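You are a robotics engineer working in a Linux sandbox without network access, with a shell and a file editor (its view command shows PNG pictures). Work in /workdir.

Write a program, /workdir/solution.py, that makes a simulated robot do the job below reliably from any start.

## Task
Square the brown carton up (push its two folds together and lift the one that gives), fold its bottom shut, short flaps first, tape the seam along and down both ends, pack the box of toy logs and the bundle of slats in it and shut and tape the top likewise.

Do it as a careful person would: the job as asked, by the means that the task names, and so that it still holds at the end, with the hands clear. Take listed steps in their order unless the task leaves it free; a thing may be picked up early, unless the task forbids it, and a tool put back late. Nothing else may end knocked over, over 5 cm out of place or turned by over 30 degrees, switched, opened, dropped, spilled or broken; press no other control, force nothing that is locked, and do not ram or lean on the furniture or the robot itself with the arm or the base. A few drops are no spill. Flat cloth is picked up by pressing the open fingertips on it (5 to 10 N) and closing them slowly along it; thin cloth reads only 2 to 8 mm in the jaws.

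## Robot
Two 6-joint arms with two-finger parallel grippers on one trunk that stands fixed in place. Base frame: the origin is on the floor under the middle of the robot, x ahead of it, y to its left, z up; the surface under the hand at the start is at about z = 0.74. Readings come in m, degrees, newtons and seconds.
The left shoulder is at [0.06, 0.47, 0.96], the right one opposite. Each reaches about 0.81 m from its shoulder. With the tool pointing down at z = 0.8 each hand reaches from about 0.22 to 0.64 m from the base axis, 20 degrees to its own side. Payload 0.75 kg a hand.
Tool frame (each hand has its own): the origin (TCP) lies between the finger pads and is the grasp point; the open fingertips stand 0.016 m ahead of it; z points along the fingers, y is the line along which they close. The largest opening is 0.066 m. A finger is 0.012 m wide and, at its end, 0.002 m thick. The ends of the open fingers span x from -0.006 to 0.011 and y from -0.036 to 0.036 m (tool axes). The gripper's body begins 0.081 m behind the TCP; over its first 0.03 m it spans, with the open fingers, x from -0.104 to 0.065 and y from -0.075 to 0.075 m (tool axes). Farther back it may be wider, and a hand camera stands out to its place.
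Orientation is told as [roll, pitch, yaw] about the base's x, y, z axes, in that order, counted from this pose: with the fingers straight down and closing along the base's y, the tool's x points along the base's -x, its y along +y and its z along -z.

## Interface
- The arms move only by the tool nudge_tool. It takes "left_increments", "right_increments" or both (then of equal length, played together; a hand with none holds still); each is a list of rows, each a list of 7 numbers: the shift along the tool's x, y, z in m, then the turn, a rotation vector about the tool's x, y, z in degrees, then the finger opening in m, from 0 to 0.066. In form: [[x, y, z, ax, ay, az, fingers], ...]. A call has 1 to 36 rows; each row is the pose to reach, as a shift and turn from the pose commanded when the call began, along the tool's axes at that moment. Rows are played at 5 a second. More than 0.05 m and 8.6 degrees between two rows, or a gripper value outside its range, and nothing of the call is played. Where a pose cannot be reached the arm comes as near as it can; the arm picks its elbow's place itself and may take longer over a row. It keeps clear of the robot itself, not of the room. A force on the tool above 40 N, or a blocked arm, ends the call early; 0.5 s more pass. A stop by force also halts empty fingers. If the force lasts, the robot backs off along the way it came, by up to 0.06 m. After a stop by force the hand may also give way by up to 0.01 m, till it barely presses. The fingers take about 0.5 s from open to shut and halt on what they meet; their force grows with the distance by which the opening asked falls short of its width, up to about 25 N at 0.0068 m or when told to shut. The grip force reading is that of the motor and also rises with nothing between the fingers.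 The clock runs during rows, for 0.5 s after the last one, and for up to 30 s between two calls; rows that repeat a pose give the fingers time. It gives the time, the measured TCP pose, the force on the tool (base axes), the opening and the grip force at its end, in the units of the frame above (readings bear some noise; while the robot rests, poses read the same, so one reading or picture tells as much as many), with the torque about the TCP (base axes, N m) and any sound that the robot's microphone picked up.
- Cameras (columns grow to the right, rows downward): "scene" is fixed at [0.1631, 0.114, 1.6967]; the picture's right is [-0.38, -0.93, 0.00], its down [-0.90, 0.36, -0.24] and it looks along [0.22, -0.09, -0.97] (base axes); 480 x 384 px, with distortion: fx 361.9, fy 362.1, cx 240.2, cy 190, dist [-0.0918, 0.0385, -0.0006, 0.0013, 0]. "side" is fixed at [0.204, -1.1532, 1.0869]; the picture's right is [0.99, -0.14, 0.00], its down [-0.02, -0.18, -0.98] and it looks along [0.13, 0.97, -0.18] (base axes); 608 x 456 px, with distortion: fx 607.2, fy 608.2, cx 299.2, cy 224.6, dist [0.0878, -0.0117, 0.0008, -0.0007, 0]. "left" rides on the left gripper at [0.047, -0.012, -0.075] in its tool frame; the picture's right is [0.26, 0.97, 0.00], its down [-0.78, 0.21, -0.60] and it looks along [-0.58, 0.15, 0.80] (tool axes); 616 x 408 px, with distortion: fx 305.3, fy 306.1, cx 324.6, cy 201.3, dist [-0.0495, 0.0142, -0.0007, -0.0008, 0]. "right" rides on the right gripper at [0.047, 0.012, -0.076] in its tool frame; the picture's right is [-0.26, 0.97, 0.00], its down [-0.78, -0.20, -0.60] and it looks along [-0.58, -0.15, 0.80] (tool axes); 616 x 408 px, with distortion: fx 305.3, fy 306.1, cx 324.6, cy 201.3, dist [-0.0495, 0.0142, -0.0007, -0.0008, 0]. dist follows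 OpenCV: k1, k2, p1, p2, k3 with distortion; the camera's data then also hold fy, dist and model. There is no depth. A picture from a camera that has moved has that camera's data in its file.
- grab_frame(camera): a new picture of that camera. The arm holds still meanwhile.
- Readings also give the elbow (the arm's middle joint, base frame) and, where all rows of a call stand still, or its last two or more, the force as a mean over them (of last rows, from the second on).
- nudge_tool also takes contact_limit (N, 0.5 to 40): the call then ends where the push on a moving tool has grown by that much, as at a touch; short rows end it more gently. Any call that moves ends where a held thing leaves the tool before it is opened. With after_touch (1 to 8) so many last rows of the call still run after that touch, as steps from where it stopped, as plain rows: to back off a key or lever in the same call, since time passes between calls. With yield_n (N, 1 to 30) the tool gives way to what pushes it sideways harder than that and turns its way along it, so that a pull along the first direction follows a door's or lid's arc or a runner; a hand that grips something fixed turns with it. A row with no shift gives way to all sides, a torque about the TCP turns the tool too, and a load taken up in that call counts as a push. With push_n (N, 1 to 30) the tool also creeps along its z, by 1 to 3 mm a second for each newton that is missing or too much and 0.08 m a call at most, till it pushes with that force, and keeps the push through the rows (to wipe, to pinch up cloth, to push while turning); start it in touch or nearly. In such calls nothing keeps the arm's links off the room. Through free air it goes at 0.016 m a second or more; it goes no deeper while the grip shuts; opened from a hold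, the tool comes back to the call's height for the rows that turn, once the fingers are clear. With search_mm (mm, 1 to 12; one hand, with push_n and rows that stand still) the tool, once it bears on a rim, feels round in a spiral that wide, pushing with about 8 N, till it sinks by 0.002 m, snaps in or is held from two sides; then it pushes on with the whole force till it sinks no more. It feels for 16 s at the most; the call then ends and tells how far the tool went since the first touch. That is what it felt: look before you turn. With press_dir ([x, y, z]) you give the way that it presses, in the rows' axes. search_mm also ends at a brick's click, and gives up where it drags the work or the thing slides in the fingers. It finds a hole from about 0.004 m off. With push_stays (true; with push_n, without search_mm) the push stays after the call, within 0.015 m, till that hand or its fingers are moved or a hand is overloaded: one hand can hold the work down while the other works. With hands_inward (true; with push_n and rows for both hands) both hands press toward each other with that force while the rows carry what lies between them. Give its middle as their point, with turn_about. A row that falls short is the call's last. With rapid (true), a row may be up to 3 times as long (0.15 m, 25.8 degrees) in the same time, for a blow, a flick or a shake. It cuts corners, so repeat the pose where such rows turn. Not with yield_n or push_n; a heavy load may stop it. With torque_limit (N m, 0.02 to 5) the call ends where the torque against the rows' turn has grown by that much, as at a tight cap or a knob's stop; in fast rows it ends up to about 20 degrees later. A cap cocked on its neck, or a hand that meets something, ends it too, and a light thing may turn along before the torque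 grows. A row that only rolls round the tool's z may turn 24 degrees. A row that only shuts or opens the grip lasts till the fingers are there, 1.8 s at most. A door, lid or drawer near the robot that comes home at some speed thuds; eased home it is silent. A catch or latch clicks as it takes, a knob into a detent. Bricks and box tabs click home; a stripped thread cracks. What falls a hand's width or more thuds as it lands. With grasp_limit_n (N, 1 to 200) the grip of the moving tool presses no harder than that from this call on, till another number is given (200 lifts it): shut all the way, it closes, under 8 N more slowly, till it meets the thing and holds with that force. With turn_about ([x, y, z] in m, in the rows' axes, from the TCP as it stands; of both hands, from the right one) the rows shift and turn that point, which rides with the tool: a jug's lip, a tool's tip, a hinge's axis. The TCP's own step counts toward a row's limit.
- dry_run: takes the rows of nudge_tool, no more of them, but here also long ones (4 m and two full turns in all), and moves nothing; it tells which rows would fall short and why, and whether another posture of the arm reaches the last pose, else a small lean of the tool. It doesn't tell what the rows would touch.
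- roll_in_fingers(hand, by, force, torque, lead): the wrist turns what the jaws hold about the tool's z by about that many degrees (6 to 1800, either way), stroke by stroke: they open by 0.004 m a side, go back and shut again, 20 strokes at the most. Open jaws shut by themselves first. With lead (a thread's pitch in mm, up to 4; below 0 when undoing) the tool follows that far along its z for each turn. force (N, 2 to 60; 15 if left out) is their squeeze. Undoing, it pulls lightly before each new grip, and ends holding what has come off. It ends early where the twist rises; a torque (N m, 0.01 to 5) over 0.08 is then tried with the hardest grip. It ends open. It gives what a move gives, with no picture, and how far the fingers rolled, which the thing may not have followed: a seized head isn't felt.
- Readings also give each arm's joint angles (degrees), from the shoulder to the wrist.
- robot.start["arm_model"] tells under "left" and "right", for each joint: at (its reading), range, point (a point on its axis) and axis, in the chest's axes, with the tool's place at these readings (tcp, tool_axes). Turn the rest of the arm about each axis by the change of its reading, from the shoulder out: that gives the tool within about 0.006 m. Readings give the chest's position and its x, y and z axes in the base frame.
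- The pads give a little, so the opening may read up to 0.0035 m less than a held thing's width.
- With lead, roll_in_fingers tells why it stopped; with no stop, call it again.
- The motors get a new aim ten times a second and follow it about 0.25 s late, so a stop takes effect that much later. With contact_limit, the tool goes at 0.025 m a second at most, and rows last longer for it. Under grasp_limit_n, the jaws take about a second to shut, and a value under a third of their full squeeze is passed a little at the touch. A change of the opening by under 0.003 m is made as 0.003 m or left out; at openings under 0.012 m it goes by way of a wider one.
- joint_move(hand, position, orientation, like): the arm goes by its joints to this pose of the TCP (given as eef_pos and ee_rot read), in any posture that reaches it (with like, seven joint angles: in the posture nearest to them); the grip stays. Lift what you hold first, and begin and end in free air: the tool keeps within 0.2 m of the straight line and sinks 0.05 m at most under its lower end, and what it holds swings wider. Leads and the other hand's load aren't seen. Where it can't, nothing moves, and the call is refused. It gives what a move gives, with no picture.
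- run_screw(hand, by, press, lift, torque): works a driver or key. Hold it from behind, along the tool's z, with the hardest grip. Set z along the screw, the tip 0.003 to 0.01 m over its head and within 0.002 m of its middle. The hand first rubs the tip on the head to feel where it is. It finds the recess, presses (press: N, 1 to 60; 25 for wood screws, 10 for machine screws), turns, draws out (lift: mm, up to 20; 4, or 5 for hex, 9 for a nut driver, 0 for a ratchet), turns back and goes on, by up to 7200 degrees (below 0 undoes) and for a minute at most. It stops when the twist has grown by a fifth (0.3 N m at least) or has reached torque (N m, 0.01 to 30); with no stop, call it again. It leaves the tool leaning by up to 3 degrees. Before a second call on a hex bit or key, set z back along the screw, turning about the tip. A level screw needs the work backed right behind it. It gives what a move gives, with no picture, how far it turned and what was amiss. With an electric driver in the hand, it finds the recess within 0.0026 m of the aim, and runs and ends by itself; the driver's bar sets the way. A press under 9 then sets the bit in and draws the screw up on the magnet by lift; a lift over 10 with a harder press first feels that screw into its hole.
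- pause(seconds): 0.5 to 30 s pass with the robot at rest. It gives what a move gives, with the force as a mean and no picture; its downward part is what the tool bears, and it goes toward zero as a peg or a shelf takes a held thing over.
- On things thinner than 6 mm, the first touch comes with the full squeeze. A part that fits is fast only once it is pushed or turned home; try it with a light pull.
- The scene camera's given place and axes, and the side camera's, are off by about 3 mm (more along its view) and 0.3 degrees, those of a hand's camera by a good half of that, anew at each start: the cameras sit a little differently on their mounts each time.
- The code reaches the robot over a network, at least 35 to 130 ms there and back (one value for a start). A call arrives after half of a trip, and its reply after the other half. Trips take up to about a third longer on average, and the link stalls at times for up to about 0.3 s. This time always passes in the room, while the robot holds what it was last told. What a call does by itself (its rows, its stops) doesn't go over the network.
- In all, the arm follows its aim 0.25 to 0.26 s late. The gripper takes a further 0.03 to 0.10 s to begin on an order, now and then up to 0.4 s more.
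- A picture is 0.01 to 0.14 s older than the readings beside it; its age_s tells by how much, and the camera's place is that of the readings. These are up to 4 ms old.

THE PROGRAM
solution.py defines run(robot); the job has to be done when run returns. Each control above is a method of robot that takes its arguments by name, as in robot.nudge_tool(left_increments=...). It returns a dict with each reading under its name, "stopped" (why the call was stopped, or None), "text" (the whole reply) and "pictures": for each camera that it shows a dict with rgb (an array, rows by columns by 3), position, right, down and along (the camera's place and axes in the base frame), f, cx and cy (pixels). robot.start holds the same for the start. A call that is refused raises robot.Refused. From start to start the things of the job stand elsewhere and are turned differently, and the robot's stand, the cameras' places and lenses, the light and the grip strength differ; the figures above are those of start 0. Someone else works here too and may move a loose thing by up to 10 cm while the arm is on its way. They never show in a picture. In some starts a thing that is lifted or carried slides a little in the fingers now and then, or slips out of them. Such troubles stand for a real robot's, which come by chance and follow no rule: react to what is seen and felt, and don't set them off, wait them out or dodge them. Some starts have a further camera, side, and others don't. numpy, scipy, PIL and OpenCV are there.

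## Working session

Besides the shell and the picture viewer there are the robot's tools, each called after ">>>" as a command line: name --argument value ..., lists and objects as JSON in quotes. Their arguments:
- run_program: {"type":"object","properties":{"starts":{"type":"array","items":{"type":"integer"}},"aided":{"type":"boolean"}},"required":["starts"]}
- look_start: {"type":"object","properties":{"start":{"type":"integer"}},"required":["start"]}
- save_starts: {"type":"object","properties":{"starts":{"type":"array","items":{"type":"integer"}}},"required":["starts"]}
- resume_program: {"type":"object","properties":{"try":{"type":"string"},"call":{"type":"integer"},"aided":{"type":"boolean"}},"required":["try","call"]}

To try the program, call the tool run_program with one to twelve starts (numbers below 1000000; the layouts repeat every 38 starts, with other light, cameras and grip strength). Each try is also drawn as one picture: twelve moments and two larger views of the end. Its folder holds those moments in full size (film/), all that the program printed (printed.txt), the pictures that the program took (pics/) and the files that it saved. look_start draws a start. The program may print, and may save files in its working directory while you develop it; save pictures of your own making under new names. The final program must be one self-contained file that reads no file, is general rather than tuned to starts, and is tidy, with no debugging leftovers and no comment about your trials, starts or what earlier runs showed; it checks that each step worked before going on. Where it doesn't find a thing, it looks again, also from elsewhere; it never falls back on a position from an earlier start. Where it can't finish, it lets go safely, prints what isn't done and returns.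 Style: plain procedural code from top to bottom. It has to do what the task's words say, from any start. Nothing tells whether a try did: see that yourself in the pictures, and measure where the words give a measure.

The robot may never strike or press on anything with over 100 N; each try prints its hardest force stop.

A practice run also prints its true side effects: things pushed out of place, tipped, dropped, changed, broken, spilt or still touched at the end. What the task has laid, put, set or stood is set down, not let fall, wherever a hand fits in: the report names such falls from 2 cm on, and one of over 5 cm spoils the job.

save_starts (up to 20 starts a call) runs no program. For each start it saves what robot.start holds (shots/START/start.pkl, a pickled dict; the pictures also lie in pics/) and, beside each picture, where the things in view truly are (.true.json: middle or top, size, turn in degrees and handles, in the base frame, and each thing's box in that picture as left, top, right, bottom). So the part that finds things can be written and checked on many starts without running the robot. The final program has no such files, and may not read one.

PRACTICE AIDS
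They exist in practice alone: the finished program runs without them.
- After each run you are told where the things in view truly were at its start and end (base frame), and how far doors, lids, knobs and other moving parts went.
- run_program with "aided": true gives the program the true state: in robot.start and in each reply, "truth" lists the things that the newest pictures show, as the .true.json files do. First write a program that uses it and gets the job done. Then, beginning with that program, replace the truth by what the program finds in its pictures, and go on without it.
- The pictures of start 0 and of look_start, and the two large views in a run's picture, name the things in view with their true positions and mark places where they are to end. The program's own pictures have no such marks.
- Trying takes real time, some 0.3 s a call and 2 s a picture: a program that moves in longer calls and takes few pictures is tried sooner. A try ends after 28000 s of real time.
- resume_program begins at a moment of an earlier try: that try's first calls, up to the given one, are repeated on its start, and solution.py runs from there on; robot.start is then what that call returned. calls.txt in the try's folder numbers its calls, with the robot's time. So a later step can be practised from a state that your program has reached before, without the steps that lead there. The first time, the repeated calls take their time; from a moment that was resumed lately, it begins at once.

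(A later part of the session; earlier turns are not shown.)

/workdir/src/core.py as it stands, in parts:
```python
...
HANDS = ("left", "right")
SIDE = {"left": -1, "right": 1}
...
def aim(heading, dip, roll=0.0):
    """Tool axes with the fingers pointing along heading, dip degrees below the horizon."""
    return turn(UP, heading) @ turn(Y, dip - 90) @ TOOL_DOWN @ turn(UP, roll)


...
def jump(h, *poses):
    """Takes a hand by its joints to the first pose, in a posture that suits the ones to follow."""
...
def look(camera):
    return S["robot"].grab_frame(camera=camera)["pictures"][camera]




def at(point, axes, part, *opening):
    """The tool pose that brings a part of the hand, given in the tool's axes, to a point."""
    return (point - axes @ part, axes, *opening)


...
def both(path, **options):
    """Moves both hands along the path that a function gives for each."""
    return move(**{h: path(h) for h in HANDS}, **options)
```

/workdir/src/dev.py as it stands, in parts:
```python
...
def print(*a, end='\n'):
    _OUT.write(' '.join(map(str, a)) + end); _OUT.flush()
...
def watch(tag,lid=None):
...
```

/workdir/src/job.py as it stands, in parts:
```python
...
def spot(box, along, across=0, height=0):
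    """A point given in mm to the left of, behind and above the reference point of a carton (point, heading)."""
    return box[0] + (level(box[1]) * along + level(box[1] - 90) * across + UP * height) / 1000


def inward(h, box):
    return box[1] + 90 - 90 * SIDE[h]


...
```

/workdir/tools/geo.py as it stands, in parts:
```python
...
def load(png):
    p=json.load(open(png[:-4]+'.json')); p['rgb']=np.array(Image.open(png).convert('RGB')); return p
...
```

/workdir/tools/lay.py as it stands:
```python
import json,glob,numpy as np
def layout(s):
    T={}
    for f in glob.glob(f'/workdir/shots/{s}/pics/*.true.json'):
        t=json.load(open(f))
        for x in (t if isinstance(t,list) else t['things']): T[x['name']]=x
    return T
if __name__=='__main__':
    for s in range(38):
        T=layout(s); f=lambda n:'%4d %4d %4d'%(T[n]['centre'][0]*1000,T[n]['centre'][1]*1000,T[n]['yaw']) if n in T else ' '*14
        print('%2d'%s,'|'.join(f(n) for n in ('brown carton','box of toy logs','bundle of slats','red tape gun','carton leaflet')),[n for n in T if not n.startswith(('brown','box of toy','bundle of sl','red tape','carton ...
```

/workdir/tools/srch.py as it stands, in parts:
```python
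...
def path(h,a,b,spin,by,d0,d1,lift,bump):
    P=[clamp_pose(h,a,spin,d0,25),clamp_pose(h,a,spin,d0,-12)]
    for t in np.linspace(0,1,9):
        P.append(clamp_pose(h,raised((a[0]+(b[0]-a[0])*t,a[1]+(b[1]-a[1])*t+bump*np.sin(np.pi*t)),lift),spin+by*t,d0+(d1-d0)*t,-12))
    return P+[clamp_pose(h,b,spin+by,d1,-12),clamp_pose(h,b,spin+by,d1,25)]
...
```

View /workdir/start0/pics/000_scene.png

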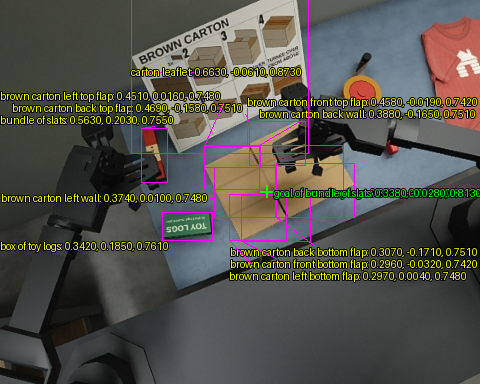

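```bash
cd /workdir && ls exp tools && cat exp/f1.py exp/f3.py exp/e25.py && cat tools/build.py tools/show.py && cat runs/044_start2/log.txt
```

```text
exp:
e1.py
e10.py
e11.py
e12.py
e13.py
e14.py
e15.py
e16.py
e17.py
e18.py
e19.py
e2.py
e20.py
e21.py
e22.py
e23.py
e24.py
e25.py
e26.py
e27.py
e28.py
e29.py
e3.py
e30.py
e31.py
e32.py
e33.py
e34.py
e35.py
e36.py
e4.py
e5.py
e6.py
e7.py
e8.py
e9.py
f1.py
f2.py
f3.py

tools:
build.py
cal.pkl
fake.py
fk.py
front.json
front.py
geo.py
kin.py
lay.py
leaf.py
leaf2.py
leaf3.py
leafref.png
lg.sh
load.py
mont.py
o1.py
plan.py
reach1.py
reach2.py
servo.py
servo2.py
servo3.py
servo4.py
show.py
srch.py
srch2.py
srch3.py
stiff.py
tab.py
top.py
def experiment():
    known(2)
    place=(np.array([0.365,-0.13,TABLE]),WORK_HEADING)
    tube=square_up(find_flat())
    stand_up(find_carton('tube',tube),place)
    close_side(find_carton('up',place),0.902)
FLAP_DIP=45
def experiment():
    global WATCH
    WATCH='side'
    lid=(np.array([0.364,-0.132,0.902]),131)
    def rolled(*rows): return lambda h: [rolled_pose(h, lid, *row) for row in rows]
    for h in HANDS: jump(h, from_end(h, lid, 170, -65, 110,66,45), rolled_pose(h, lid, -1, 150, 32, 50, 0, 66),rolled_pose(h, lid, -1, 89, 32, -20, 90, 66))
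    both(rolled((-1, 140, 36, 50, 0, 66)), step=0.02)
    both(rolled((-1, 107, 36, 50, 0, 66), (-1, 87, 36, 42, 0, 66), (-1, 79, 34, 24, 10, 66), (-1, 82, 32, 8, 20, 66)), step=0.006); watch('a')
    for w in ((84,0,30,60),(86,-8,38,58),(88,-16,45,58),(89,-20,55,60),(89,-20,65,60),(89,-20,75,58),(89,-20,85,52)):
        both(rolled((-1,w[0],32,*w[1:])),step=0.003,swing=3); watch(str(w))
    look('left'); look('right')
c=np.array([0.404,-0.136,0.902]); yaw=114
e1,e2=level(yaw),level(yaw-90)
def finger(h,sg,which,along,lat,z,rho,w,dip=40):
    """which=-1: inner finger's lower corner, +1: outer finger's upper corner at the given place"""
    e=e1*-SIDE[h]; R0=aim(heading_of(-e),dip); s=np.sign(R0[:,1]@e2*sg)
    R=R0@turn(UP,s*rho)
    local=np.array([0.008 if which<0 else 0.002,s*which*w/2000,0.016])
    return at(c+(e*along+e2*sg*lat+UP*z)*1e-3,R,local,w/1000)
def both(sg,*ws,**k):
    return move(**{h:[finger(h,sg,*w) for w in ws] for h in HANDS},**k)
def experiment():
    sg=-1
    both(sg,(-1,150,32,50,0,66))
    both(sg,*[(-1,107-d,32,z,0,66) for d,z in ((0,50),(20,42),(30,24),(28,5),(18,-24))],step=0.006); snap('side')
    for rs in (((15,66),(30,66),(45,66)),((55,66),(62,66)),((70,64),(78,60)),((84,56),(90,50))):
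        both(sg,*[(-1,89,32,-24,r,w) for r,w in rs],step=0.003,swing=3); snap('side')
    snap('scene')
    for ws in ([(1,56,26,18,r,w) for r,w in ((90,40),(75,40),(60,42))],[(1,56,28,12,r,w) for r,w in ((45,46),(30,52),(15,58))],[(1,45,32,2,5,60)],[(1,25,34,-8,0,60)]):
        both(sg,*ws,step=0.004,swing=4); snap('side')
import sys,pickle,base64,glob,os
# build.py exp.py [try call]
src=''.join(open(f).read() for f in open('src/parts').read().split())
res='None'
if len(sys.argv)>2:
    d=glob.glob(f'runs/{int(sys.argv[2]):03d}_*')[0] if sys.argv[2].isdigit() else 'runs/'+sys.argv[2]
    L=pickle.load(open(d+'/log.pkl','rb'))
    n=int(sys.argv[3]) if len(sys.argv)>3 else L[-1]['n']
    e=[x for x in L if x['n']==n][0]
    res=repr((n,base64.b64encode(pickle.dumps(e['S'])).decode()))
    open('.resume','w').write(os.path.basename(d)[:3])
    print('resume',os.path.basename(d),n)
open('solution.py','w').write(src+f'_RESUME={res}\n'+open('src/dev.py').read()+open(sys.argv[1]).read())
compile(open('solution.py').read(),'solution.py','exec')
import sys,glob,os
sys.path.insert(0,os.path.dirname(__file__))
from mont import mont
# show.py run [cols scale] [first last] [cam]
d=glob.glob(f'runs/{int(sys.argv[1]):03d}_*')[0]
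cols=int(sys.argv[2]) if len(sys.argv)>2 else 3; sc=float(sys.argv[3]) if len(sys.argv)>3 else 0.8
a,b=(int(sys.argv[4]),int(sys.argv[5])) if len(sys.argv)>5 else (0,99999)
cam=sys.argv[6] if len(sys.argv)>6 else '*'
fs=[f for f in sorted(glob.glob(d+f'/p[0-9]*_{cam}.png')) if a<=int(os.path.basename(f)[1:5])<=b]
crop=tuple(map(int,sys.argv[7].split(','))) if len(sys.argv)>7 else None
mont(fs,'v/a.png',cols,sc,[os.path.basename(f)[1:-4] for f in fs],crop)
#29 t59 | l [200 -39 1035] e[0 3 6] a0.8 F[-1 10 -3] w64.3
#30 t62 | r [429 -307 1034] e[-2 0 5] a0.9 F[-12 -1 -4] w66.1
#31 t63 | l [216 -68 971] e[0 -1 2] a0.3 F[-1 10 -1] w64.3 | r [407 -287 972] e[0 1 3] a0.5 F[7 1 1] w66.1
#32 t67 | l [266 -115 950] e[0 -3 15] a2.3 F[-1 -4 11] w63.9 | r [374 -230 944] e[3 2 9] a2.2 F[-6 -4 12] w65.3
  pic 33 a rb=53 lb=51 fb=-2 bb=-3 ft=-3 bt=3 lw=85 | C[ 368 -130  856] y131
#34 t69 | l [273 -110 947] e[2 -3 18] a2.6 F[0 -3 14] w59.0 | r [378 -223 942] e[2 4 13] a3.0 F[-8 -5 13] w61.0
  pic 35 (84, 0, 30, 60) rb=59 lb=57 fb=-3 bb=-4 ft=-4 bt=5 lw=85 | C[ 369 -130  856] y131
#36 t70 | l [280 -109 949] e[6 -5 26] a3.5 F[2 -4 19] w58.9 | r [380 -223 934] e[1 2 11] a3.1 F[-9 -6 13] w59.2
  pic 37 (86, -8, 38, 58) lb=58 rb=77 fb=1 bb=-2 ft=-5 bt=6 lw=87 | C[ 371 -129  856] y131
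#38 t71 | l [287 -106 949] e[12 -4 33] a4.7 F[6 -8 21] w59.0 | r [382 -222 927] e[1 1 12] a2.5 F[-8 -7 13] w58.9
  pic 39 (88, -16, 45, 58) lb=58 rb=96 fb=4 bb=-2 ft=-8 bt=9 lw=89 | C[ 374 -126  856] y131
#40 t73 | l [287 -102 932] e[8 -2 18] a2.4 F[2 -5 10] w58.7 | r [385 -219 923] e[1 2 9] a2.9 F[-8 -7 11] w58.1
  pic 41 (89, -20, 55, 60) rb=112 lb=99 fb=14 bb=-2 ft=-8 bt=10 lw=92 | C[ 374 -124  856] y131
#42 t75 | l [289 -99 930] e[4 -2 15] a1.8 F[5 -8 4] w59.0 | r [386 -212 925] e[-2 4 11] a1.7 F[-9 -4 10] w51.5
  pic 43 (89, -20, 65, 60) lb=104 rb=102 fb=23 bb=-1 ft=-6 bt=7 lw=89 | C[ 376 -120  856] y133
#44 t76 | l [292 -95 931] e[3 -2 17] a1.8 F[3 -9 4] w57.4 | r [389 -207 925] e[-3 6 10] a3.6 F[-12 -4  9] w59.4
  pic 45 (89, -20, 75, 58) rb=111 lb=100 fb=26 bb=-1 ft=-6 bt=7 lw=91 | C[ 380 -116  856] y131
#46 t78 | l [297 -89 930] e[7 -1 18] a2.0 F[5 -14  5] w53.6 | r [393 -205 922] e[-5 6 10] a2.2 F[-16 -3  9] w53.3
  pic 47 (89, -20, 85, 52) lb=98 rb=109 fb=37 bb=-1 ft=-8 bt=10 lw=91 | C[ 384 -114  856] y132
```

```bash
cd /workdir && python3 - <<'E'
import json,pickle
t=json.load(open('shots/2/pics/000_scene.true.json')) if __import__('os').path.exists('shots/2/pics/000_scene.true.json') else None
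import glob
print(glob.glob('shots/2/*'),glob.glob('shots/2/pics/*'))
for x in (t if isinstance(t,list) else t.get('things',t)):
    print(x)
E
cat runs/030_start2/log.txt | head -60
```

```text
['shots/2/start.pkl', 'shots/2/pics'] ['shots/2/pics/000_scene.png', 'shots/2/pics/000_left.json', 'shots/2/pics/000_left.png', 'shots/2/pics/000_side.true.json', 'shots/2/pics/000_scene.json', 'shots/2/pics/000_scene.true.json', 'shots/2/pics/000_right.true.json', 'shots/2/pics/000_right.png', 'shots/2/pics/000_left.true.json', 'shots/2/pics/000_side.json', 'shots/2/pics/000_right.json', 'shots/2/pics/000_side.png']
{'name': 'brown carton', 'centre': [0.437, -0.01, 0.742], 'size': [0.21, 0.091, 0.004], 'yaw': -90.0, 'tilt': 0, 'foot_top_z': [0.74, 0.743]}
{'name': 'box of toy logs', 'centre': [0.446, 0.238, 0.761], 'size': [0.125, 0.052, 0.042], 'yaw': 2.0, 'tilt': 0, 'foot_top_z': [0.74, 0.782], 'box': [287, 281, 357, 341]}
{'name': 'brown carton inside', 'top': [0.397, -0.01, 0.813], 'size': [0.198, 0.128], 'yaw': -90.0}
{'name': 'bundle of slats', 'centre': [0.542, 0.18, 0.755], 'size': [0.15, 0.032, 0.03], 'yaw': 0.0, 'tilt': 0, 'foot_top_z': [0.74, 0.77], 'box': [228, 285, 301, 341]}
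{'name': 'brown carton front bottom flap', 'centre': [0.356, -0.01, 0.742], 'handles': [[0.328, 0.024, 0.742]], 'moves': 'turns', 'axis': [0.0, 1.0, 0.0], 'pivot': [0.391, -0.01, 0.742], 'now': 0.0, 'shut_open': [90.0, 0.0], 'box': [265, 170, 328, 237]}
{'name': 'brown carton left bottom flap', 'centre': [0.36, 0.025, 0.748], 'handles': [[0.332, 0.003, 0.749]], 'moves': 'turns', 'axis': [0.0, -1.0, 0.03], 'pivot': [0.395, 0.025, 0.748], 'now': 0.0, 'shut_open': [90.0, 0.0], 'box': [265, 171, 327, 238]}
{'name': 'brown carton back bottom flap', 'centre': [0.356, -0.15, 0.751], 'handles': [[0.328, -0.184, 0.751]], 'moves': 'turns', 'axis': [0.0, -1.0, 0.0], 'pivot': [0.391, -0.15, 0.751], 'now': 0.0, 'shut_open': [90.0, 0.0], 'box': [216, 106, 291, 184]}
{'name': 'brown carton left wall', 'centre': [0.437, 0.025, 0.748], 'moves': 'turns', 'axis': [-1.0, 0.0, 0.0], 'pivot': [0.437, -0.045, 0.749], 'now': 2.0, 'shut_open': [90.0, 0.0], 'box': [232, 187, 301, 261]}
{'name': 'brown carton back wall', 'centre': [0.437, -0.15, 0.751], 'moves': 'turns', 'axis': [-1.0, 0.0, 0.0], 'pivot': [0.437, -0.255, 0.749], 'now': 178.0, 'shut_open': [90.0, 0.0], 'box': [180, 114, 266, 208]}
{'name': 'brown carton left top flap', 'centre': [0.514, 0.025, 0.748], 'handles': [[0.542, 0.025, 0.748]], 'moves': 'turns', 'axis': [0.0, 1.0, -0.03], 'pivot': [0.479, 0.025, 0.748], 'now': 0.0, 'shut_open': [90.0, 0.0], 'box': [204, 207, 267, 278]}
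{'name': 'brown carton front top flap', 'centre': [0.518, -0.01, 0.742], 'handles': [[0.546, -0.01, 0.742]], 'moves': 'turns', 'axis': [0.0, -1.0, 0.0], 'pivot': [0.483, -0.01, 0.742], 'now': 0.0, 'shut_open': [90.0, 0.0], 'box': [186, 200, 263, 280]}
{'name': 'brown carton back top flap', 'centre': [0.518, -0.15, 0.751], 'handles': [[0.546, -0.15, 0.751]], 'moves': 'turns', 'axis': [0.0, 1.0, 0.0], 'pivot': [0.483, -0.15, 0.751], 'now': 0.0, 'shut_open': [90.0, 0.0], 'box': [155, 134, 228, 223]}
{'name': 'red tape gun', 'centre': [0.456, -0.364, 0.769], 'size': [0.307, 0.125, 0.058], 'yaw': 0.0, 'tilt': 0, 'foot_top_z': [0.74, 0.798], 'handles': [[0.362, -0.382, 0.769]], 'box': [95, 48, 220, 125]}
{'name': 'carton leaflet', 'centre': [0.741, -0.08, 0.873], 'size': [0.42, 0.193, 0.265], 'yaw': -90.0, 'tilt': 0, 'foot_top_z': [0.74, 1.005], 'box': [-7, 138, 208, 374]}
#71 t94 | l [280 -19 969] e[0 0 0] a0.8 F[-1 1 -6] w64.8 | r [409 -306 968] e[0 0 0] a0.2 F[11 -1 -1] w65.5
#72 t100 | l [310 -84 929] e[5 -9 35] a5.0 F[4 -7 19] w65.2 | r [386 -238 923] e[2 13 28] a5.7 F[-5 3 29] w65.3
  pic 73 rb=72 lb=66 fb=-4 bb=-6 rt=-0 lt=0 ft=-4 bt=4 lw=86 | C[ 341 -159  856] y-66 t90
#74 t103 | l [329 -85 927] e[4 -4 17] a2.5 F[-2 6 8] w63.9 | r [393 -225 924] e[1 7 13] a4.2 F[-10 -1 13] w65.0
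  pic 75 rb=108 lb=106 fb=9 bb=-1 rt=-0 lt=-0 ft=-1 bt=2 lw=87 | C[ 339 -160  856] y-66 t90
#76 t106 | l [339 -83 931] e[5 -4 18] a2.4 F[-2 4 9] w64.8 | r [399 -219 928] e[-1 7 15] a4.7 F[-8 -1 13] w65.0
  pic 77 lb=104 rb=106 fb=27 bb=-1 rt=-0 lt=-0 ft=-1 bt=1 lw=87 | C[ 339 -160  856] y-67 t90
#78 t108 | l [350 -77 930] e[7 -3 18] a2.6 F[4 -3 14] w58.3 | r [408 -213 927] e[-1 9 15] a2.0 F[-12  4 13] w58.9
  pic 79 lb=104 rb=105 fb=47 bb=-1 lt=-0 rt=-0 ft=-2 bt=2 lw=87 | C[ 339 -160  856] y-66 t90
#80 t110 | l [353 -71 924] e[6 -3 17] a2.6 F[8 -10  8] w47.9 | r [415 -214 922] e[-2 9 15] a2.3 F[-11  3 14] w48.2
  pic 81 lb=105 rb=106 fb=62 bb=-1 lt=-0 rt=-0 ft=-1 bt=1 lw=87 | C[ 339 -160  856] y-66 t90
  pic 82 lb=105 rb=106 fb=62 bb=-1 lt=-0 rt=-0 ft=-1 bt=1 lw=87 | C[ 339 -160  856] y-66 t90
#83 t113 | l [356 -73 924] e[-3 -4 7] a0.9 F[-8 7 4] w41.2 | r [423 -211 924] e[0 3 7] a0.8 F[-9 -2 6] w40.3
  pic 84 rb=97 lb=100 fb=56 bb=-1 lt=-0 rt=-0 ft=-4 bt=11 lw=88 | C[ 351 -156  856] y-67 t90
#85 t116 | l [373 -73 926] e[-2 -3 6] a0.8 F[-7 6 3] w57.2 | r [431 -198 927] e[-3 4 7] a0.9 F[-11 -3  6] w59.0
  pic 86 rb=87 lb=89 fb=64 bb=-1 lt=-0 rt=-0 ft=-3 bt=11 lw=88 | C[ 352 -155  856] y-67 t90
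#87 t118 | l [377 -86 922] e[-2 -2 8] a0.7 F[-5 9 5] w60.3 | r [426 -187 921] e[0 3 7] a1.0 F[6 1 7] w58.5
  pic 88 lb=90 rb=89 fb=85 bb=-1 lt=-0 rt=-0 ft=-0 bt=5 lw=88 | C[ 349 -156  856] y-67 t90
#89 t120 | l [388 -107 921] e[2 -3 15] a1.7 F[-6 10 7] w60.1 | r [418 -166 920] e[3 5 14] a2.5 F[8 2 19] w58.3
  pic 90 fb=90 lb=90 rb=90 bb=-1 ft=1 lt=-0 rt=-0 bt=4 lw=88 | C[ 348 -157  856] y-67 t90
```

```bash
cd /workdir && grep -l "lb=1[0-9][0-9]\|rb=1[0-9][0-9]" runs/*/log.txt; grep -ho "[lr]b=1[2-9][0-9]" runs/*/log.txt | sort | uniq -c; cat runs/043_start2/log.txt; cat exp/f2.py
```

```text
runs/025_start2/log.txt
runs/027_start2/log.txt
runs/028_start2/log.txt
runs/029_start2/log.txt
runs/030_start2/log.txt
runs/032_start2/log.txt
runs/042_start2/log.txt
runs/043_start2/log.txt
runs/044_start2/log.txt
      1 lb=121
      1 lb=128
      1 lb=131
      1 lb=137
      1 rb=120
      1 rb=124
#29 t60 | l [265 -16 1037] e[0 2 7] a1.0 F[-4 11 -5] w64.3
#30 t62 | r [460 -247 1037] e[-2 -1 7] a1.0 F[-12 -4 -5] w66.1
#31 t63 | l [278 -33 968] e[-1 1 -1] a0.2 F[-5 13 -4] w0.0 | r [450 -229 968] e[1 1 0] a0.3 F[13 5 1] w0.0
#32 t67 | l [314 -79 935] e[0 -4 14] a1.7 F[-1 -3 13] w0.0 | r [418 -190 931] e[5 0 10] a1.7 F[10 -2 19] w0.0
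  pic 33 90 rb=65 lb=64 fb=-6 bb=-6 bt=1 lw=85 | C[ 364 -131  856] y132
#34 t69 | l [314 -75 931] e[3 -3 25] a2.9 F[5 -8 6] w0.0 | r [419 -188 925] e[2 5 19] a2.3 F[1 1 21] w0.0
  pic 35 a rb=74 lb=67 bb=-5 fb=-3 bt=2 ft=-2 lw=86 | C[ 366 -130  856] y132
#36 t70 | l [317 -73 928] e[7 -3 32] a3.7 F[9 -14 12] w0.0 | r [420 -186 924] e[2 9 27] a3.4 F[0 2 27] w0.0
  pic 37 b lb=70 rb=76 bb=-5 fb=-3 bt=5 ft=-4 lw=86 | C[ 368 -128  856] y132
#38 t71 | l [313 -72 924] e[5 -5 37] a4.1 F[5 -10 11] w0.0 | r [421 -191 901] e[0 6 14] a1.9 F[2 4 20] w0.0
  pic 39 c lb=78 rb=124 fb=-1 bb=-1 bt=3 ft=-1 lw=87 | C[ 367 -130  856] y131
#40 t74 | l [312 -70 971] e[0 1 13] a1.2 F[-4 9 -5] w0.0 | r [416 -192 958] e[0 0 -1] a0.2 F[-1 0 -6] w0.0
  pic 41 rest rb=64 lb=40 bb=-1 fb=-1 bt=1 lw=87 | C[ 369 -136  856] y131
#42 t78 | l [418 -57 973] e[0 -1 1] a0.2 F[3 -3 4] w0.0 | r [310 -207 973] e[0 0 1] a0.2 F[2 1 5] w0.0
  pic 43 ready fb=-1 bb=-1 lb=40 rb=64 bt=1 lw=87 | C[ 369 -136  856] y131
#44 t79 | l [416 -59 976] e[13 10 2] a1.3 F[-3 17 0] w0.0 | r [323 -199 976] e[-1 -5 2] a0.8 F[-12 -12  1] w0.0
  pic 45 5 fb=3 bb=4 lb=40 rb=64 bt=3 lw=89 | C[ 376 -132  856] y133
#46 t80 | l [421 -58 978] e[25 18 5] a2.5 F[1 24 3] w0.0 | r [330 -196 976] e[-2 -7 3] a1.2 F[-18 -20  7] w0.0
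  pic 47 15 fb=3 bb=4 lb=40 rb=64 ft=-2 bt=7 lw=89 | C[ 382 -128  856] y134
#48 t82 | l [427 -53 977] e[38 29 8] a4.0 F[2 32 5] w0.0 | r [338 -191 975] e[-1 -8 6] a1.0 F[-24 -25 12] w0.0
  pic 49 25 fb=3 bb=4 lb=40 rb=64 ft=-6 bt=13 lw=89 | C[ 388 -124  855] y135
#50 t83 | l [436 -50 976] e[53 38 12] a5.1 F[3 38 8] w0.0 | r [346 -186 975] e[1 -10 10] a1.0 F[-22 -27 13] w0.0
  pic 51 35 fb=3 bb=4 lb=40 rb=64 ft=-9 bt=18 lw=89 | C[ 396 -120  854] y135
#52 t84 | l [442 -46 976] e[0 0 0] a0.1 F[0 2 0] w0.0 | r [348 -185 975] e[0 0 0] a0.1 F[0 -1 3] w0.0 stopped in row 3 (left hand): the force on the tool passed its limit at 40 N (the readings are from after the stop); the commanded pose is now the measured one
  pic 53 50 fb=3 bb=4 lb=40 rb=64 ft=-2 bt=18 rt=1 lw=89 | C[ 398 -119  854] y134
def lf(h,lid,angle,r=56,opening=0,along=0,dip=42):
    sin,cos=np.sin(np.radians(angle)),np.cos(np.radians(angle))
    return from_end(h,lid,along,-SIDE[h]*(72-r*sin+4*cos-opening/2),r*cos,opening,dip)
def experiment():
    lid=(np.array([0.364,-0.132,0.902]),131)
    P=lambda *w:(lambda h:[from_end(h,lid,a,0,z,0,74,TIP_END) for a,z in w])
    for h in HANDS: jump(h,from_end(h,lid,150,0,110,0,62),*P((125,50),(84,-26))(h))
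    both(P((130,50)),step=0.02)
    both(P((100,48),(85,40),(76,22),(76,3)),step=0.006); watch('90')
    both(P((80,-12)),step=0.005); watch('a')
    both(P((83,-22)),step=0.005); watch('b')
    both(P((86,-32)),step=0.005); watch('c')
    both(P((80,0),(80,40)),step=0.01); watch('rest')
    both(lambda h:[from_end(h,lid,60,0,100,0,50),from_end(h,lid,15,-SIDE[h]*92,100,0,42),lf(h,lid,-15,along=15)],step=0.015); watch('ready')
    for a in (5,15,25,35,50):
        both(lambda h:lf(h,lid,a,along=15),step=0.004); watch(str(a))
```

```bash
cd /workdir && grep -B3 -A8 "lb=137\|lb=131\|lb=128" runs/*/log.txt | cut -c1-220 | head -70
```

```text
runs/027_start2/log.txt-#85 t104 | l [373 -67 904] e[1 -3 14] a1.6 F[7 -14  4] w0.0 | r [434 -197 907] e[-2 12 17] a2.0 F[-1 5 21] w0.0
runs/027_start2/log.txt-  pic 86 rb=103 lb=115 bb=-2 fb=5 lt=0 rt=-0 bt=2 ft=-2 lw=87 | C[ 340 -162  856] y-66 t90
runs/027_start2/log.txt-#87 t105 | l [372 -62 899] e[2 -3 14] a1.7 F[8 -13  2] w0.0 | r [437 -199 907] e[-1 14 22] a3.0 F[6 9 30] w0.0
runs/027_start2/log.txt:  pic 88 rb=103 lb=131 bb=-2 fb=6 lt=0 rt=-0 bt=2 ft=-2 lw=88 | C[ 341 -163  857] y-66 t90
runs/027_start2/log.txt-#89 t112 | l [378 -80 994] e[-1 0 -1] a0.2 F[-7 13 -4] w0.0 | r [429 -192 994] e[0 0 -1] a0.2 F[-1 0 -6] w0.0
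runs/027_start2/log.txt-  pic 90 rb=58 lb=69 fb=2 bb=-1 lt=0 rt=-0 ft=-1 bt=1 lw=90 | C[ 342 -166  856] y-66 t90
runs/027_start2/log.txt-#91 t119 | l [373 -66 898] e[1 -3 12] a1.2 F[8 -13  2] w0.0 | r [435 -197 907] e[-1 12 21] a2.6 F[3 7 28] w0.0
runs/027_start2/log.txt:  pic 92 rb=103 lb=128 bb=-1 fb=2 lt=-0 rt=-0 ft=-1 bt=1 lw=89 | C[ 342 -165  857] y-66 t90
runs/027_start2/log.txt-#93 t129 | l [373 -65 899] e[1 -2 12] a1.3 F[5 -10  1] w0.0 | r [436 -198 908] e[-1 11 21] a3.0 F[2 5 28] w0.0
runs/027_start2/log.txt-#94 t136 | l [379 -80 994] e[-1 0 0] a0.3 F[-8 14 -4] w0.0 | r [429 -191 994] e[0 1 -1] a0.3 F[0 -1 -5] w0.0
runs/027_start2/log.txt-  pic 95 rb=59 lb=76 fb=1 bb=-1 lt=-0 rt=-0 ft=-0 bt=1 lw=90 | C[ 342 -167  856] y-65 t90
runs/027_start2/log.txt-#96 t143 | l [368 -57 898] e[2 -6 15] a2.2 F[0 -1 0] w0.0 | r [441 -206 906] e[-1 14 23] a3.0 F[-6 6 10] w0.0
runs/027_start2/log.txt:  pic 97 rb=111 lb=137 bb=-1 fb=2 lt=-0 rt=-0 bt=1 ft=-0 lw=92 | C[ 341 -166  857] y-65 t90
runs/027_start2/log.txt-#98 t151 | l [379 -80 994] e[-1 0 0] a0.2 F[-9 14 -3] w0.0 | r [428 -192 994] e[-1 0 0] a0.2 F[0 -1 -6] w0.0
runs/027_start2/log.txt-  pic 99 rb=61 lb=79 fb=1 bb=-1 lt=-0 rt=-0 ft=-0 bt=1 lw=89 | C[ 341 -168  856] y-64 t90
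```

```bash
cd /workdir && cut -c1-260 runs/042_start2/log.txt | sed -n 20,62p
```

```text
#21 t47 | l [385 25 925] e[4 8 -6] a1.1 F[0 13 1] w64.3 | r [454 -218 920] e[13 -18 -1] a3.0 F[15 -15 -7] w66.1
  pic 22 half lb=-0 rb=-0 bb=0 fb=1 lw=89 | C[408 -96 906] y106
#23 t50 | l [304 -31 924] e[-8 -2 -2] a1.5 F[-10 11  5] w64.6 | r [457 -232 922] e[13 -17 -1] a3.1 F[8 -11 -6] w66.1
  pic 24 turned lb=-0 rb=-0 bb=0 fb=1 lw=85 | C[ 368 -137  918] y131
#25 t53 | l [302 -32 863] e[-11 -4  3] a1.7 F[-13 18  9] w64.6 | r [459 -229 860] e[15 -14  2] a3.2 F[1 -10  4] w66.1
#26 t55 | l [289  2 860] e[0 1 0] a0.2 F[5 -6 -7] w64.3 | r [466 -245 858] e[0 0 1] a0.3 F[-9 0 3] w66.1
#27 t57 | l [280  12 1059] e[0 -1 -1] a0.3 F[2 0 -7] w64.3 | r [476 -256 1056] e[0 0 -1] a0.4 F[-2 1 -6] w66.1
  find up rb=-0 lb=-0 bb=0 fb=1 lw=85 | C[ 364 -132  856] y131
#29 t59 | l [202 -42 1037] e[0 3 7] a0.7 F[-1 12 -3] w64.3
#30 t62 | r [428 -305 1035] e[-2 -1 5] a0.7 F[-11 -1 -3] w66.1
#31 t63 | l [219 -72 972] e[0 -2 2] a0.3 F[-2 10 -1] w64.3 | r [407 -284 970] e[0 1 1] a0.2 F[10 1 1] w66.1
#32 t68 | l [266 -114 931] e[11 -8 35] a5.3 F[8 -12 23] w65.0 | r [376 -229 925] e[0 15 30] a5.7 F[-6 3 30] w65.9
  pic 33 short rb=70 lb=68 fb=-7 bb=-8 ft=-8 bt=9 lw=85 | C[ 372 -128  856] y133
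#34 t76 | l [300 -94 922] e[0 0 0] a0.1 F[-1 1 1] w53.3 | r [389 -199 916] e[0 0 0] a0.0 F[3 -2 2] w54.9 stopped in row 31 (right hand): the arm was blocked (hand on something outside); the commanded pose is now the measured one
  pic 35 near fb=30 lb=115 rb=120 bb=-1 ft=-1 bt=6 lw=88 | C[ 392 -108  856] y131
#36 t78 | l [301 -88 939] e[0 0 1] a0.1 F[0 3 0] w45.2 | r [393 -199 935] e[0 0 0] a0.1 F[4 -3 3] w49.9 stopped in row 7 (right hand): the arm was blocked (hand on something outside); the commanded pose is now the measured one
  pic 37 held lb=117 rb=119 fb=40 bb=-1 ft=-1 bt=-2 lw=87 | C[ 387 -116  867] y131
#38 t82 | r [365 -184 950] e[3 -1 6] a2.5 F[18 4 0] w12.6
#39 t84 | r [368 -180 947] e[0 0 0] a0.1 F[-1 -5 7] w14.2 stopped in row 8 (right hand): the force on the tool passed its limit at 42 N (the readings are from after the stop); the commanded pose is now the measured one
#40 t87 | r [368 -179 946] e[0 0 0] a0.1 F[-1 -6 7] w11.9 stopped in row 10 (right hand): the force on the tool passed its limit at 40 N (the readings are from after the stop); the commanded pose is now the measured one
#41 t93 | l [398 -86 995] e[-15 -20 21] a8.7 F[-9 14 -3] w65.5
  pic 42 behind fb=2 bb=-1 rb=69 lb=67 ft=-6 bt=2 lw=88 | C[394 -96 856] y133
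#43 t96 | l [378 -100 995] e[-17 -19 17] a8.8 F[-7 16 -4] w65.5 | r [366 -178 936] e[9 9 36] a5.9 F[4 -3 32] w2.5
#44 t97 | l [380 -97 994] e[-19 -19 14] a8.7 F[6 -14  2] w65.5 | r [362 -181 937] e[9 9 36] a5.8 F[8 3 22] w2.5
#45 t98 | l [379 -99 995] e[-17 -19 17] a8.7 F[1 -1 1] w65.5 | r [361 -183 937] e[9 9 36] a5.8 F[8 3 22] w2.5
#46 t99 | l [373 -104 996] e[-17 -18 21] a8.7 F[-1 2 2] w65.5 | r [361 -183 937] e[9 9 36] a5.8 F[7 1 22] w2.5
#47 t100 | l [366 -109 989] e[-17 -17 18] a8.7 F[-5 11 -1] w65.5 | r [361 -183 937] e[8 9 36] a5.8 F[-2 -2 21] w2.5
#48 t101 | l [360 -115 986] e[-16 -17 22] a8.7 F[1 0 4] w65.5 | r [361 -183 937] e[8 9 36] a5.8 F[-4 -4 20] w2.5
#49 t102 | l [355 -110 976] e[-10 -11 23] a8.3 F[10 -15  4] w65.0 | r [361 -182 937] e[8 9 36] a5.9 F[-2 -4 22] w2.5
#50 t104 | l [348 -102 971] e[0 -6 33] a7.6 F[12 -12  8] w64.4 | r [361 -182 937] e[8 9 36] a5.7 F[-9 -8 21] w2.5
#51 t106 | l [343 -97 968] e[9 -2 45] a7.2 F[15 -10 11] w63.9 | r [360 -182 936] e[7 8 36] a6.1 F[-7 -8 23] w2.9
#52 t108 | l [332 -90 945] e[8 -3 49] a7.7 F[11 -2 13] w63.4 | r [364 -178 934] e[5 7 33] a6.0 F[-16 -14 24] w4.7
#53 t111 | r [454 -281 1057] e[-2 1 8] a1.9 F[-12 -3 -5] w65.9
  pic 54 shut lb=74 fb=-3 bb=-1 rb=68 ft=1 bt=1 lw=89 | C[374 -96 861] y149
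#56 t113 | r [400 -419 1025] e[0 1 5] a1.8 F[11 -1 2] w65.9
#57 t115 | r [400 -382 956] e[2 0 -2] a0.7 F[8 4 0] w65.9
#58 t119 | r [398 -382 759] e[0 0 1] a0.2 F[-5 -1 5] w65.9
#59 t121 | r [399 -382 758] e[1 0 0] a0.4 F[-5 -2 2] w21.8
#60 t123 | r [399 -382 858] e[1 0 0] a0.7 F[0 -1 -7] w21.8
#61 t125 | r [399 -383 1057] e[1 -1 -1] a0.3 F[1  1 -11] w21.8
  find shut lb=77 fb=-2 bb=-1 rb=68 ft=1 bt=1 lw=89 | C[372 -94 861] y150
Traceback (most recent call last):
  File "solution.py", line 620, in run
```

```bash
cd /workdir && cat > exp/f4.py <<'E'
FLAP_DIP=45
def rp(h, lid, finger, along, across, height, roll, opening):
    part = np.array([0.008 if finger < 0 else 0.002, -finger * opening / 2000, 0.016])
    return at(spot(lid, -SIDE[h] * along, SIDE[h]*across, height), aim(inward(h, lid), FLAP_DIP, -roll), part, opening / 1000)
def experiment():
    global WATCH
    WATCH='side'
    lid=(np.array([0.364,-0.132,0.902]),131)
    def rolled(*rows): return lambda h: [rp(h, lid, *row) for row in rows]
    for h in HANDS: jump(h, rp(h, lid,-1, 170, 32, 110,0,66), rp(h, lid, -1, 150, 32, 50, 0, 66),rp(h, lid, -1, 89, 32, -20, 90, 66))
    both(rolled((-1, 140, 36, 50, 0, 66)), step=0.02)
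    both(rolled((-1, 107, 36, 50, 0, 66), (-1, 87, 36, 42, 0, 66), (-1, 79, 34, 24, 10, 66), (-1, 82, 32, 8, 20, 60)), step=0.006); watch('a')
    for w in ((84,0,30,54),(86,-10,38,54),(88,-22,45,56),(89,-26,55,60),(89,-26,65,60),(89,-26,75,58),(89,-26,85,52)):
        both(rolled((-1,w[0],32,*w[1:])),step=0.003,swing=3); watch(str(w))
    look('scene')
    for w in ((100,-16,90,54),(112,-8,90,58),(120,-12,90,62),(120,-30,90,66),(120,-50,90,66),(120,-64,90,66)):
        both(rolled((-1,w[0],32,*w[1:])),step=0.004,swing=3); watch(str(w))
    look('scene')
E
python3 tools/build.py exp/f4.py 42 28 && python3 tools/fake.py | tail -5
```

```text
resume 042_start2 28
    raise Unfinished(f"the {h} hand can't reach {np.round(p, 3)} and go on from there")
Unfinished: the right hand can't reach [ 0.528 -0.222  1.029] and go on from there


left [ 83.  11.  93. -36.  43.  52.] [ 83.  11.  93. -36.  43.  52.]
```

>>> resume_program --try "042_start2" --call 28 --aided true

```text
start 2: the program ran to its end; ended at 59 s after 1 calls; force stops 0; side effects: none; picture: runs/045_start2/film.png
truly, at the start (base frame, m): brown carton middle [0.437, -0.01, 0.742], turned -90.0 degrees; box of toy logs middle [0.446, 0.238, 0.761], turned 2.0 degrees; brown carton inside top [0.397, -0.01, 0.813], turned -90.0 degrees; bundle of slats middle [0.542, 0.18, 0.755], turned 0.0 degrees; brown carton front bottom flap middle [0.356, -0.01, 0.742], turned to 0.0 degrees (shut 90.0, open 0.0); brown carton left bottom flap middle [0.36, 0.025, 0.748], turned to 0.0 degrees (shut 90.0, open 0.0); brown carton back bottom flap middle [0.356, -0.15, 0.751], turned to 0.0 degrees (shut 90.0, open 0.0); brown carton left wall middle [0.437, 0.025, 0.748], turned to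 2.0 degrees (shut 90.0, open 0.0); brown carton back wall middle [0.437, -0.15, 0.751], turned to 178.0 degrees (shut 90.0, open 0.0); brown carton left top flap middle [0.514, 0.025, 0.748], turned to 0.0 degrees (shut 90.0, open 0.0); brown carton front top flap middle [0.518, -0.01, 0.742], turned to 0.0 degrees (shut 90.0, open 0.0); brown carton back top flap middle [0.518, -0.15, 0.751], turned to 0.0 degrees (shut 90.0, open 0.0); red tape gun middle [0.456, -0.364, 0.769], turned 0.0 degrees; carton leaflet middle [0.741, -0.08, 0.873], turned -90.0 degrees
truly, at the end (base frame, m): brown carton middle [0.307, -0.175, 0.856], turned -49.0 degrees; box of toy logs middle [0.446, 0.238, 0.761], turned 2.0 degrees; brown carton inside top [0.36, -0.127, 0.896], turned -49.0 degrees; bundle of slats middle [0.542, 0.18, 0.755], turned 0.0 degrees; brown carton right bottom flap middle [0.435, -0.212, 0.934], turned to -0.0 degrees (shut 90.0, open 0.0); brown carton left bottom flap middle [0.294, -0.051, 0.934], turned to -0.0 degrees (shut 90.0, open 0.0); brown carton front bottom flap middle [0.307, -0.174, 0.938], turned to 0.8 degrees (shut 90.0, open 0.0); brown carton left wall middle [0.294, -0.051, 0.856], turned to 85.0 degrees (shut 90.0, open 0.0); brown carton back bottom flap middle [0.422, -0.089, 0.938], turned to 0.0 degrees (shut 90.0, open 0.0); brown carton right wall middle [0.435, -0.212, 0.856], turned to 85.0 degrees (shut 90.0, open 0.0); brown carton back wall middle [0.422, -0.089, 0.856], turned to 95.0 degrees (shut 90.0, open 0.0); brown carton left top flap middle [0.294, -0.051, 0.779], turned to -0.0 degrees (shut 90.0, open 0.0); brown carton right top flap middle [0.435, -0.212, 0.779], turned to -0.0 degrees (shut 90.0,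 open 0.0); red tape gun middle [0.456, -0.364, 0.769], turned 0.0 degrees; brown carton front top flap middle [0.307, -0.174, 0.775], turned to 0.3 degrees (shut 90.0, open 0.0); brown carton back top flap middle [0.422, -0.089, 0.775], turned to -0.1 degrees (shut 90.0, open 0.0)
truly, parts that move: brown carton front bottom flap turns from 90 (shut) to 0 (open) degrees: 0 at the start, 0 to 0.8 on the way, 0.8 at the end; brown carton left bottom flap turns from 90 (shut) to 0 (open) degrees: 0 at the start, 0 to 0 on the way, -0 at the end; brown carton back bottom flap turns from 90 (shut) to 0 (open) degrees: 0 at the start, 0 to 0 on the way, 0 at the end; brown carton left wall turns from 90 (shut) to 0 (open) degrees: 2 at the start, 2 to 85 on the way, 85 at the end; brown carton back wall turns from 90 (shut) to 0 (open) degrees: 178 at the start, 95 to 178 on the way, 95 at the end; brown carton left top flap turns from 90 (shut) to 0 (open) degrees: 0 at the start, 0 to 0 on the way, -0 at the end; brown carton front top flap turns from 90 (shut) to 0 (open) degrees: 0 at the start, 0 to 0.3 on the way, 0.3 at the end; brown carton back top flap turns from 90 (shut) to 0 (open) degrees: 0 at the start, -0.1 to 0 on the way, -0.1 at the end
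```

```bash
cd /workdir && cut -c1-230 runs/045_start2/log.txt
```

```text
#29 t59 | l [200 -39 1036] e[0 3 7] a0.8 F[-1 10 -3] w64.3
Traceback (most recent call last):
  File "solution.py", line 620, in run
    start(); experiment()
             ~~~~~~~~~~^^
  File "solution.py", line 690, in experiment
    for h in HANDS: jump(h, rp(h, lid,-1, 170, 32, 110,0,66), rp(h, lid, -1, 150, 32, 50, 0, 66),rp(h, lid, -1, 89, 32, -20, 90, 66))
                    ~~~~^^^^^^^^^^^^^^^^^^^^^^^^^^^^^^^^^^^^^^^^^^^^^^^^^^^^^^^^^^^^^^^^^^^^^^^^^^^^^^^^^^^^^^^^^^^^^^^^^^^^^^^^^^^^^
  File "solution.py", line 249, in jump
    raise Unfinished(f"the {h} hand can't reach {np.round(p, 3)} and go on from there")
<run_path>.Unfinished: the right hand can't reach [ 0.528 -0.222  1.029] and go on from there
```

```bash
cd /workdir && cat tools/plan.py | head -80; cat tools/fake.py
```

```text
"""offline reach and clearance check of the job's phases"""
import sys,pickle,numpy as np
sys.path.insert(0,'/workdir/tools')
from lay import layout
from scipy.spatial.transform import Rotation as Rot
np.set_printoptions(precision=3,suppress=True,linewidth=200)
G={}
exec(open('/workdir/src/core.py').read()+open('/workdir/src/job.py').read(),G); S=G['S']; globals().update({k:v for k,v in G.items() if k[0]!='_'})
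st=pickle.load(open('/workdir/shots/2/start.pkl','rb'))
BODY=np.array([[x,y,z] for x in(-.03,.03) for y in(-.075,0,.075) for z in(-.081,-.14)]+[[x,y,z] for x in(-.104,) for y in(-.021,.021) for z in(-.081,-.12)]+[[.065,y,z] for y in(-.025,.025) for z in(-.075,-.11)]+[[x,y,-.2] for x in(-.035,.035) for y in(-.035,.035)])
class F:
    Refused=Exception; start=st
    def __init__(s): s.reset()
    def reset(s): s.t=0; s.q={h:[] for h in HANDS}; s.msg=[]; s.n=0
    def rep(s,**new):
        r=dict(time_s=s.t,stopped=None,text='')
        for h in HANDS:
            q,w=new.get(h,(S['joints'][h],S['width'][h]))
            p,R=forward(h,q)
            r.update({h+'_eef_pos':p,h+'_ee_rot':Rot.from_matrix(R@TOOL_DOWN).as_euler('xyz',degrees=True),h+'_joint angles':np.insert(q,2,0),h+'_ft_force':np.zeros(3),h+'_moment':np.zeros(3),h+'_gripper_width':w,h+'_grasp_force':0})
        return r
    def joint_move(s,hand,position,orientation,like):
        q=np.delete(like,2); d=q-S['goal'][hand]; s.t+=2; s.n+=1
        if np.abs(d).max()>100: s.msg.append(f'jump {hand[0]} {d.round().astype(int)}')
        return s.rep(**{hand:(q,S['width'][hand])})
    def pause(s,seconds): s.t+=seconds; return s.rep()
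f=F()
def play(rows,**o):
    new={}
    for h,r in rows.items():
        q0=S['goal'][h]; big=0
        for row in r: f.q[h].append(row[0]); big=max(big,np.abs(row[0]-q0).max()); q0=row[0]
        if big>22: f.msg.append(f'fast {h[0]} {big:.0f}')
        S['goal'][h],S['lead'][h],S['sent'][h],S['grip'][h]=r[-1]; S['cmd'][h]=forward(h,S['goal'][h]); new[h]=(r[-1][0],r[-1][3])
    f.t+=0.2*len(r)+0.65*(len(r)//36+1); f.n+=len(r)//36+1
    return note(f.rep(**new))
G['play']=play; G['watch']=lambda *a:None
def pivoted(a=-13.5):
    g,R=GUN_GRIP; return g,turn(Y,a)@R
G['gun_in_hand']=pivoted
def phase(name,fn,*a,obst=None,quiet=False):
    f.reset(); err=''
    try: out=fn(*a)
    except G['Unfinished'] as e: err=' FAIL '+str(e); out=None
    o=f'{name:9s} t{f.t:3.0f}'
    res={}
    for h in HANDS:
        if not f.q[h]: continue
        q=np.array(f.q[h]); P=[forward(h,x) for x in q]
        span=max(np.linalg.norm(p-HAND*R[:,2]-shoulder(h)) for p,R in P)
        pts=np.concatenate([p+BODY@R.T for p,R in P])
        m=np.minimum(q-JOINT_LOW,JOINT_HIGH-q).min(0)
        o+=f' | {h[0]} span{span*1000:.0f} room{m[[1,3,4,5]].round().astype(int)} q5min{np.abs(q[:,4]).min():.0f} z{pts[:,2].min()*1000:.0f}'
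        deck=pts[pts[:,0]<0.185]
        if len(deck): o+=f' deck{(deck[:,2].min()-0.83)*1000:.0f}'
        for n,fn2 in (obst or {}).items():
            d=fn2(pts).min()
            if d<0.02: o+=f' {n}{d*1000:.0f}'
    if not quiet or err: print(o,*f.msg,err)
    return out
def boxdist(c,yaw,size):
    R=turn(UP,yaw); return lambda p:(np.abs((p-c)@R)-np.array(size)/2).max(1)
def obstacles(T,xl=None):
    o={}
    for n,k in (('box of toy logs','LOGS'),('bundle of slats','SLATS')):
        if n in T: o[k]=boxdist(np.array(T[n]['centre']),T[n]['yaw'],T[n]['size'])
    if 'red tape gun' in T:
        t=T['red tape gun']; c=np.array(t['handles'][0])+turn(UP,t['yaw'])@[0.128,0.025,0]
        o['ROLL']=lambda p:np.maximum(np.linalg.norm((p-c)[:,:2],axis=1)-0.053,p[:,2]-0.798)
    if xl: o['LEAF']=lambda p:np.where((p[:,2]<1.01)&(p[:,1]>-0.36)&(p[:,1]<0.2),(xl+0.6*(p[:,2]-0.74)-p[:,0])*0.86,1)
    return o
def restart():
    begin(f)
if __name__=='__main__':
    cx,cy,yaw=map(float,sys.argv[1:4]); xl=float(sys.argv[4]); T=layout(2); ob=obstacles(T,xl)
    restart(); t=T['brown carton']; flat=(np.array([*t['centre'][:2],0.74]),t['yaw']+180)
    gun=(np.array(T['red tape gun']['handles'][0]),0); place=(np.array([cx,cy,0.74]),yaw)
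    tube=phase('square',square_up,flat,obst=ob)
    phase('stand',stand_up,tube,place,obst=ob)
    for top in (0.902,0.83):
import sys,os,pickle,numpy as np
from scipy.spatial.transform import Rotation as Rot
src=open('solution.py').read(); st=pickle.load(open(f'shots/{sys.argv[1] if len(sys.argv)>1 else 2}/start.pkl','rb'))
os.makedirs('/tmp/fake',exist_ok=True); os.chdir('/tmp/fake'); G={}; exec(compile(src,'solution.py','exec'),G); S=G['S']
class F:
    Refused=Exception; start=st; t=0; rng={}
    def rep(s,**new):
        r=dict(time_s=s.t,stopped=None,text='')
        for h in G['HANDS']:
            if h in new:
                q=new[h][0]; q=q+G['sag'](h,q); w=new[h][1]
                s.rng.setdefault(h,[]).append(q)
            else: q=S['joints'][h]; w=S['width'][h]
            p,R=G['forward'](h,q)
            r.update({h+'_eef_pos':p,h+'_ee_rot':Rot.from_matrix(R@G['TOOL_DOWN']).as_euler('xyz',degrees=True),h+'_joint angles':np.insert(q,2,0),h+'_ft_force':np.zeros(3),h+'_moment':np.zeros(3),h+'_gripper_width':w,h+'_grasp_force':0})
        return r
    def nudge_tool(s,**k):
        new={}
        for h in G['HANDS']:
            if h+'_increments' in k:
                p,R=S['sent'][h]; q=S['joints'][h]; last=np.zeros(7); rows=np.array(k[h+'_increments'])
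                for r in rows:
                    if np.linalg.norm(r[:3]-last[:3])>0.05 or (Rot.from_rotvec(last[3:6],degrees=True).inv()*Rot.from_rotvec(r[3:6],degrees=True)).magnitude()>np.radians(8.6): print('ROW TOO LONG',h,r-last)
                    last=r; n=G['inverse'](h,p+R@r[:3],R@Rot.from_rotvec(r[3:6],degrees=True).as_matrix(),q)
                    if np.abs(n-q).max()>25: print('FAST JOINT',h,S['robot']._n,np.round(q),np.round(n))
                    q=n
                new[h]=(q,r[6])
        s.t+=0.2*len(rows)+0.6; return s.rep(**new)
    def joint_move(s,hand,position,orientation,like):
        s.t+=2; return s.rep(**{hand:(G['inverse'](hand,np.array(position),Rot.from_euler('xyz',orientation,degrees=True).as_matrix()@G['TOOL_DOWN'],np.delete(like,2)),S['width'][hand])})
    def pause(s,seconds): s.t+=seconds; return s.rep()
    def grab_frame(s,camera): return dict(pictures={camera:st['pictures'].get(camera,st['pictures']['scene'])})
if G['_RESUME']:
    import glob; G['TRUTH']['_new']=[]
    for d in glob.glob('/workdir/runs/%s_*'%open('/workdir/.resume').read()):
        for e in pickle.load(open(d+'/log.pkl','rb')):
            if e['n']<=G['_RESUME'][0]:
                for t in e['reply'].get('truth',[]): G['TRUTH'][t['name']]=t
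f=F(); G['run'](f); t=open('log.txt').read()
print('fake time %.0f'%f.t, t[t.index('Traceback'):][-700:] if 'Traceback' in t else 'ok')
for h,q in f.rng.items(): print(h,np.min(q,0).round(),np.max(q,0).round())
```

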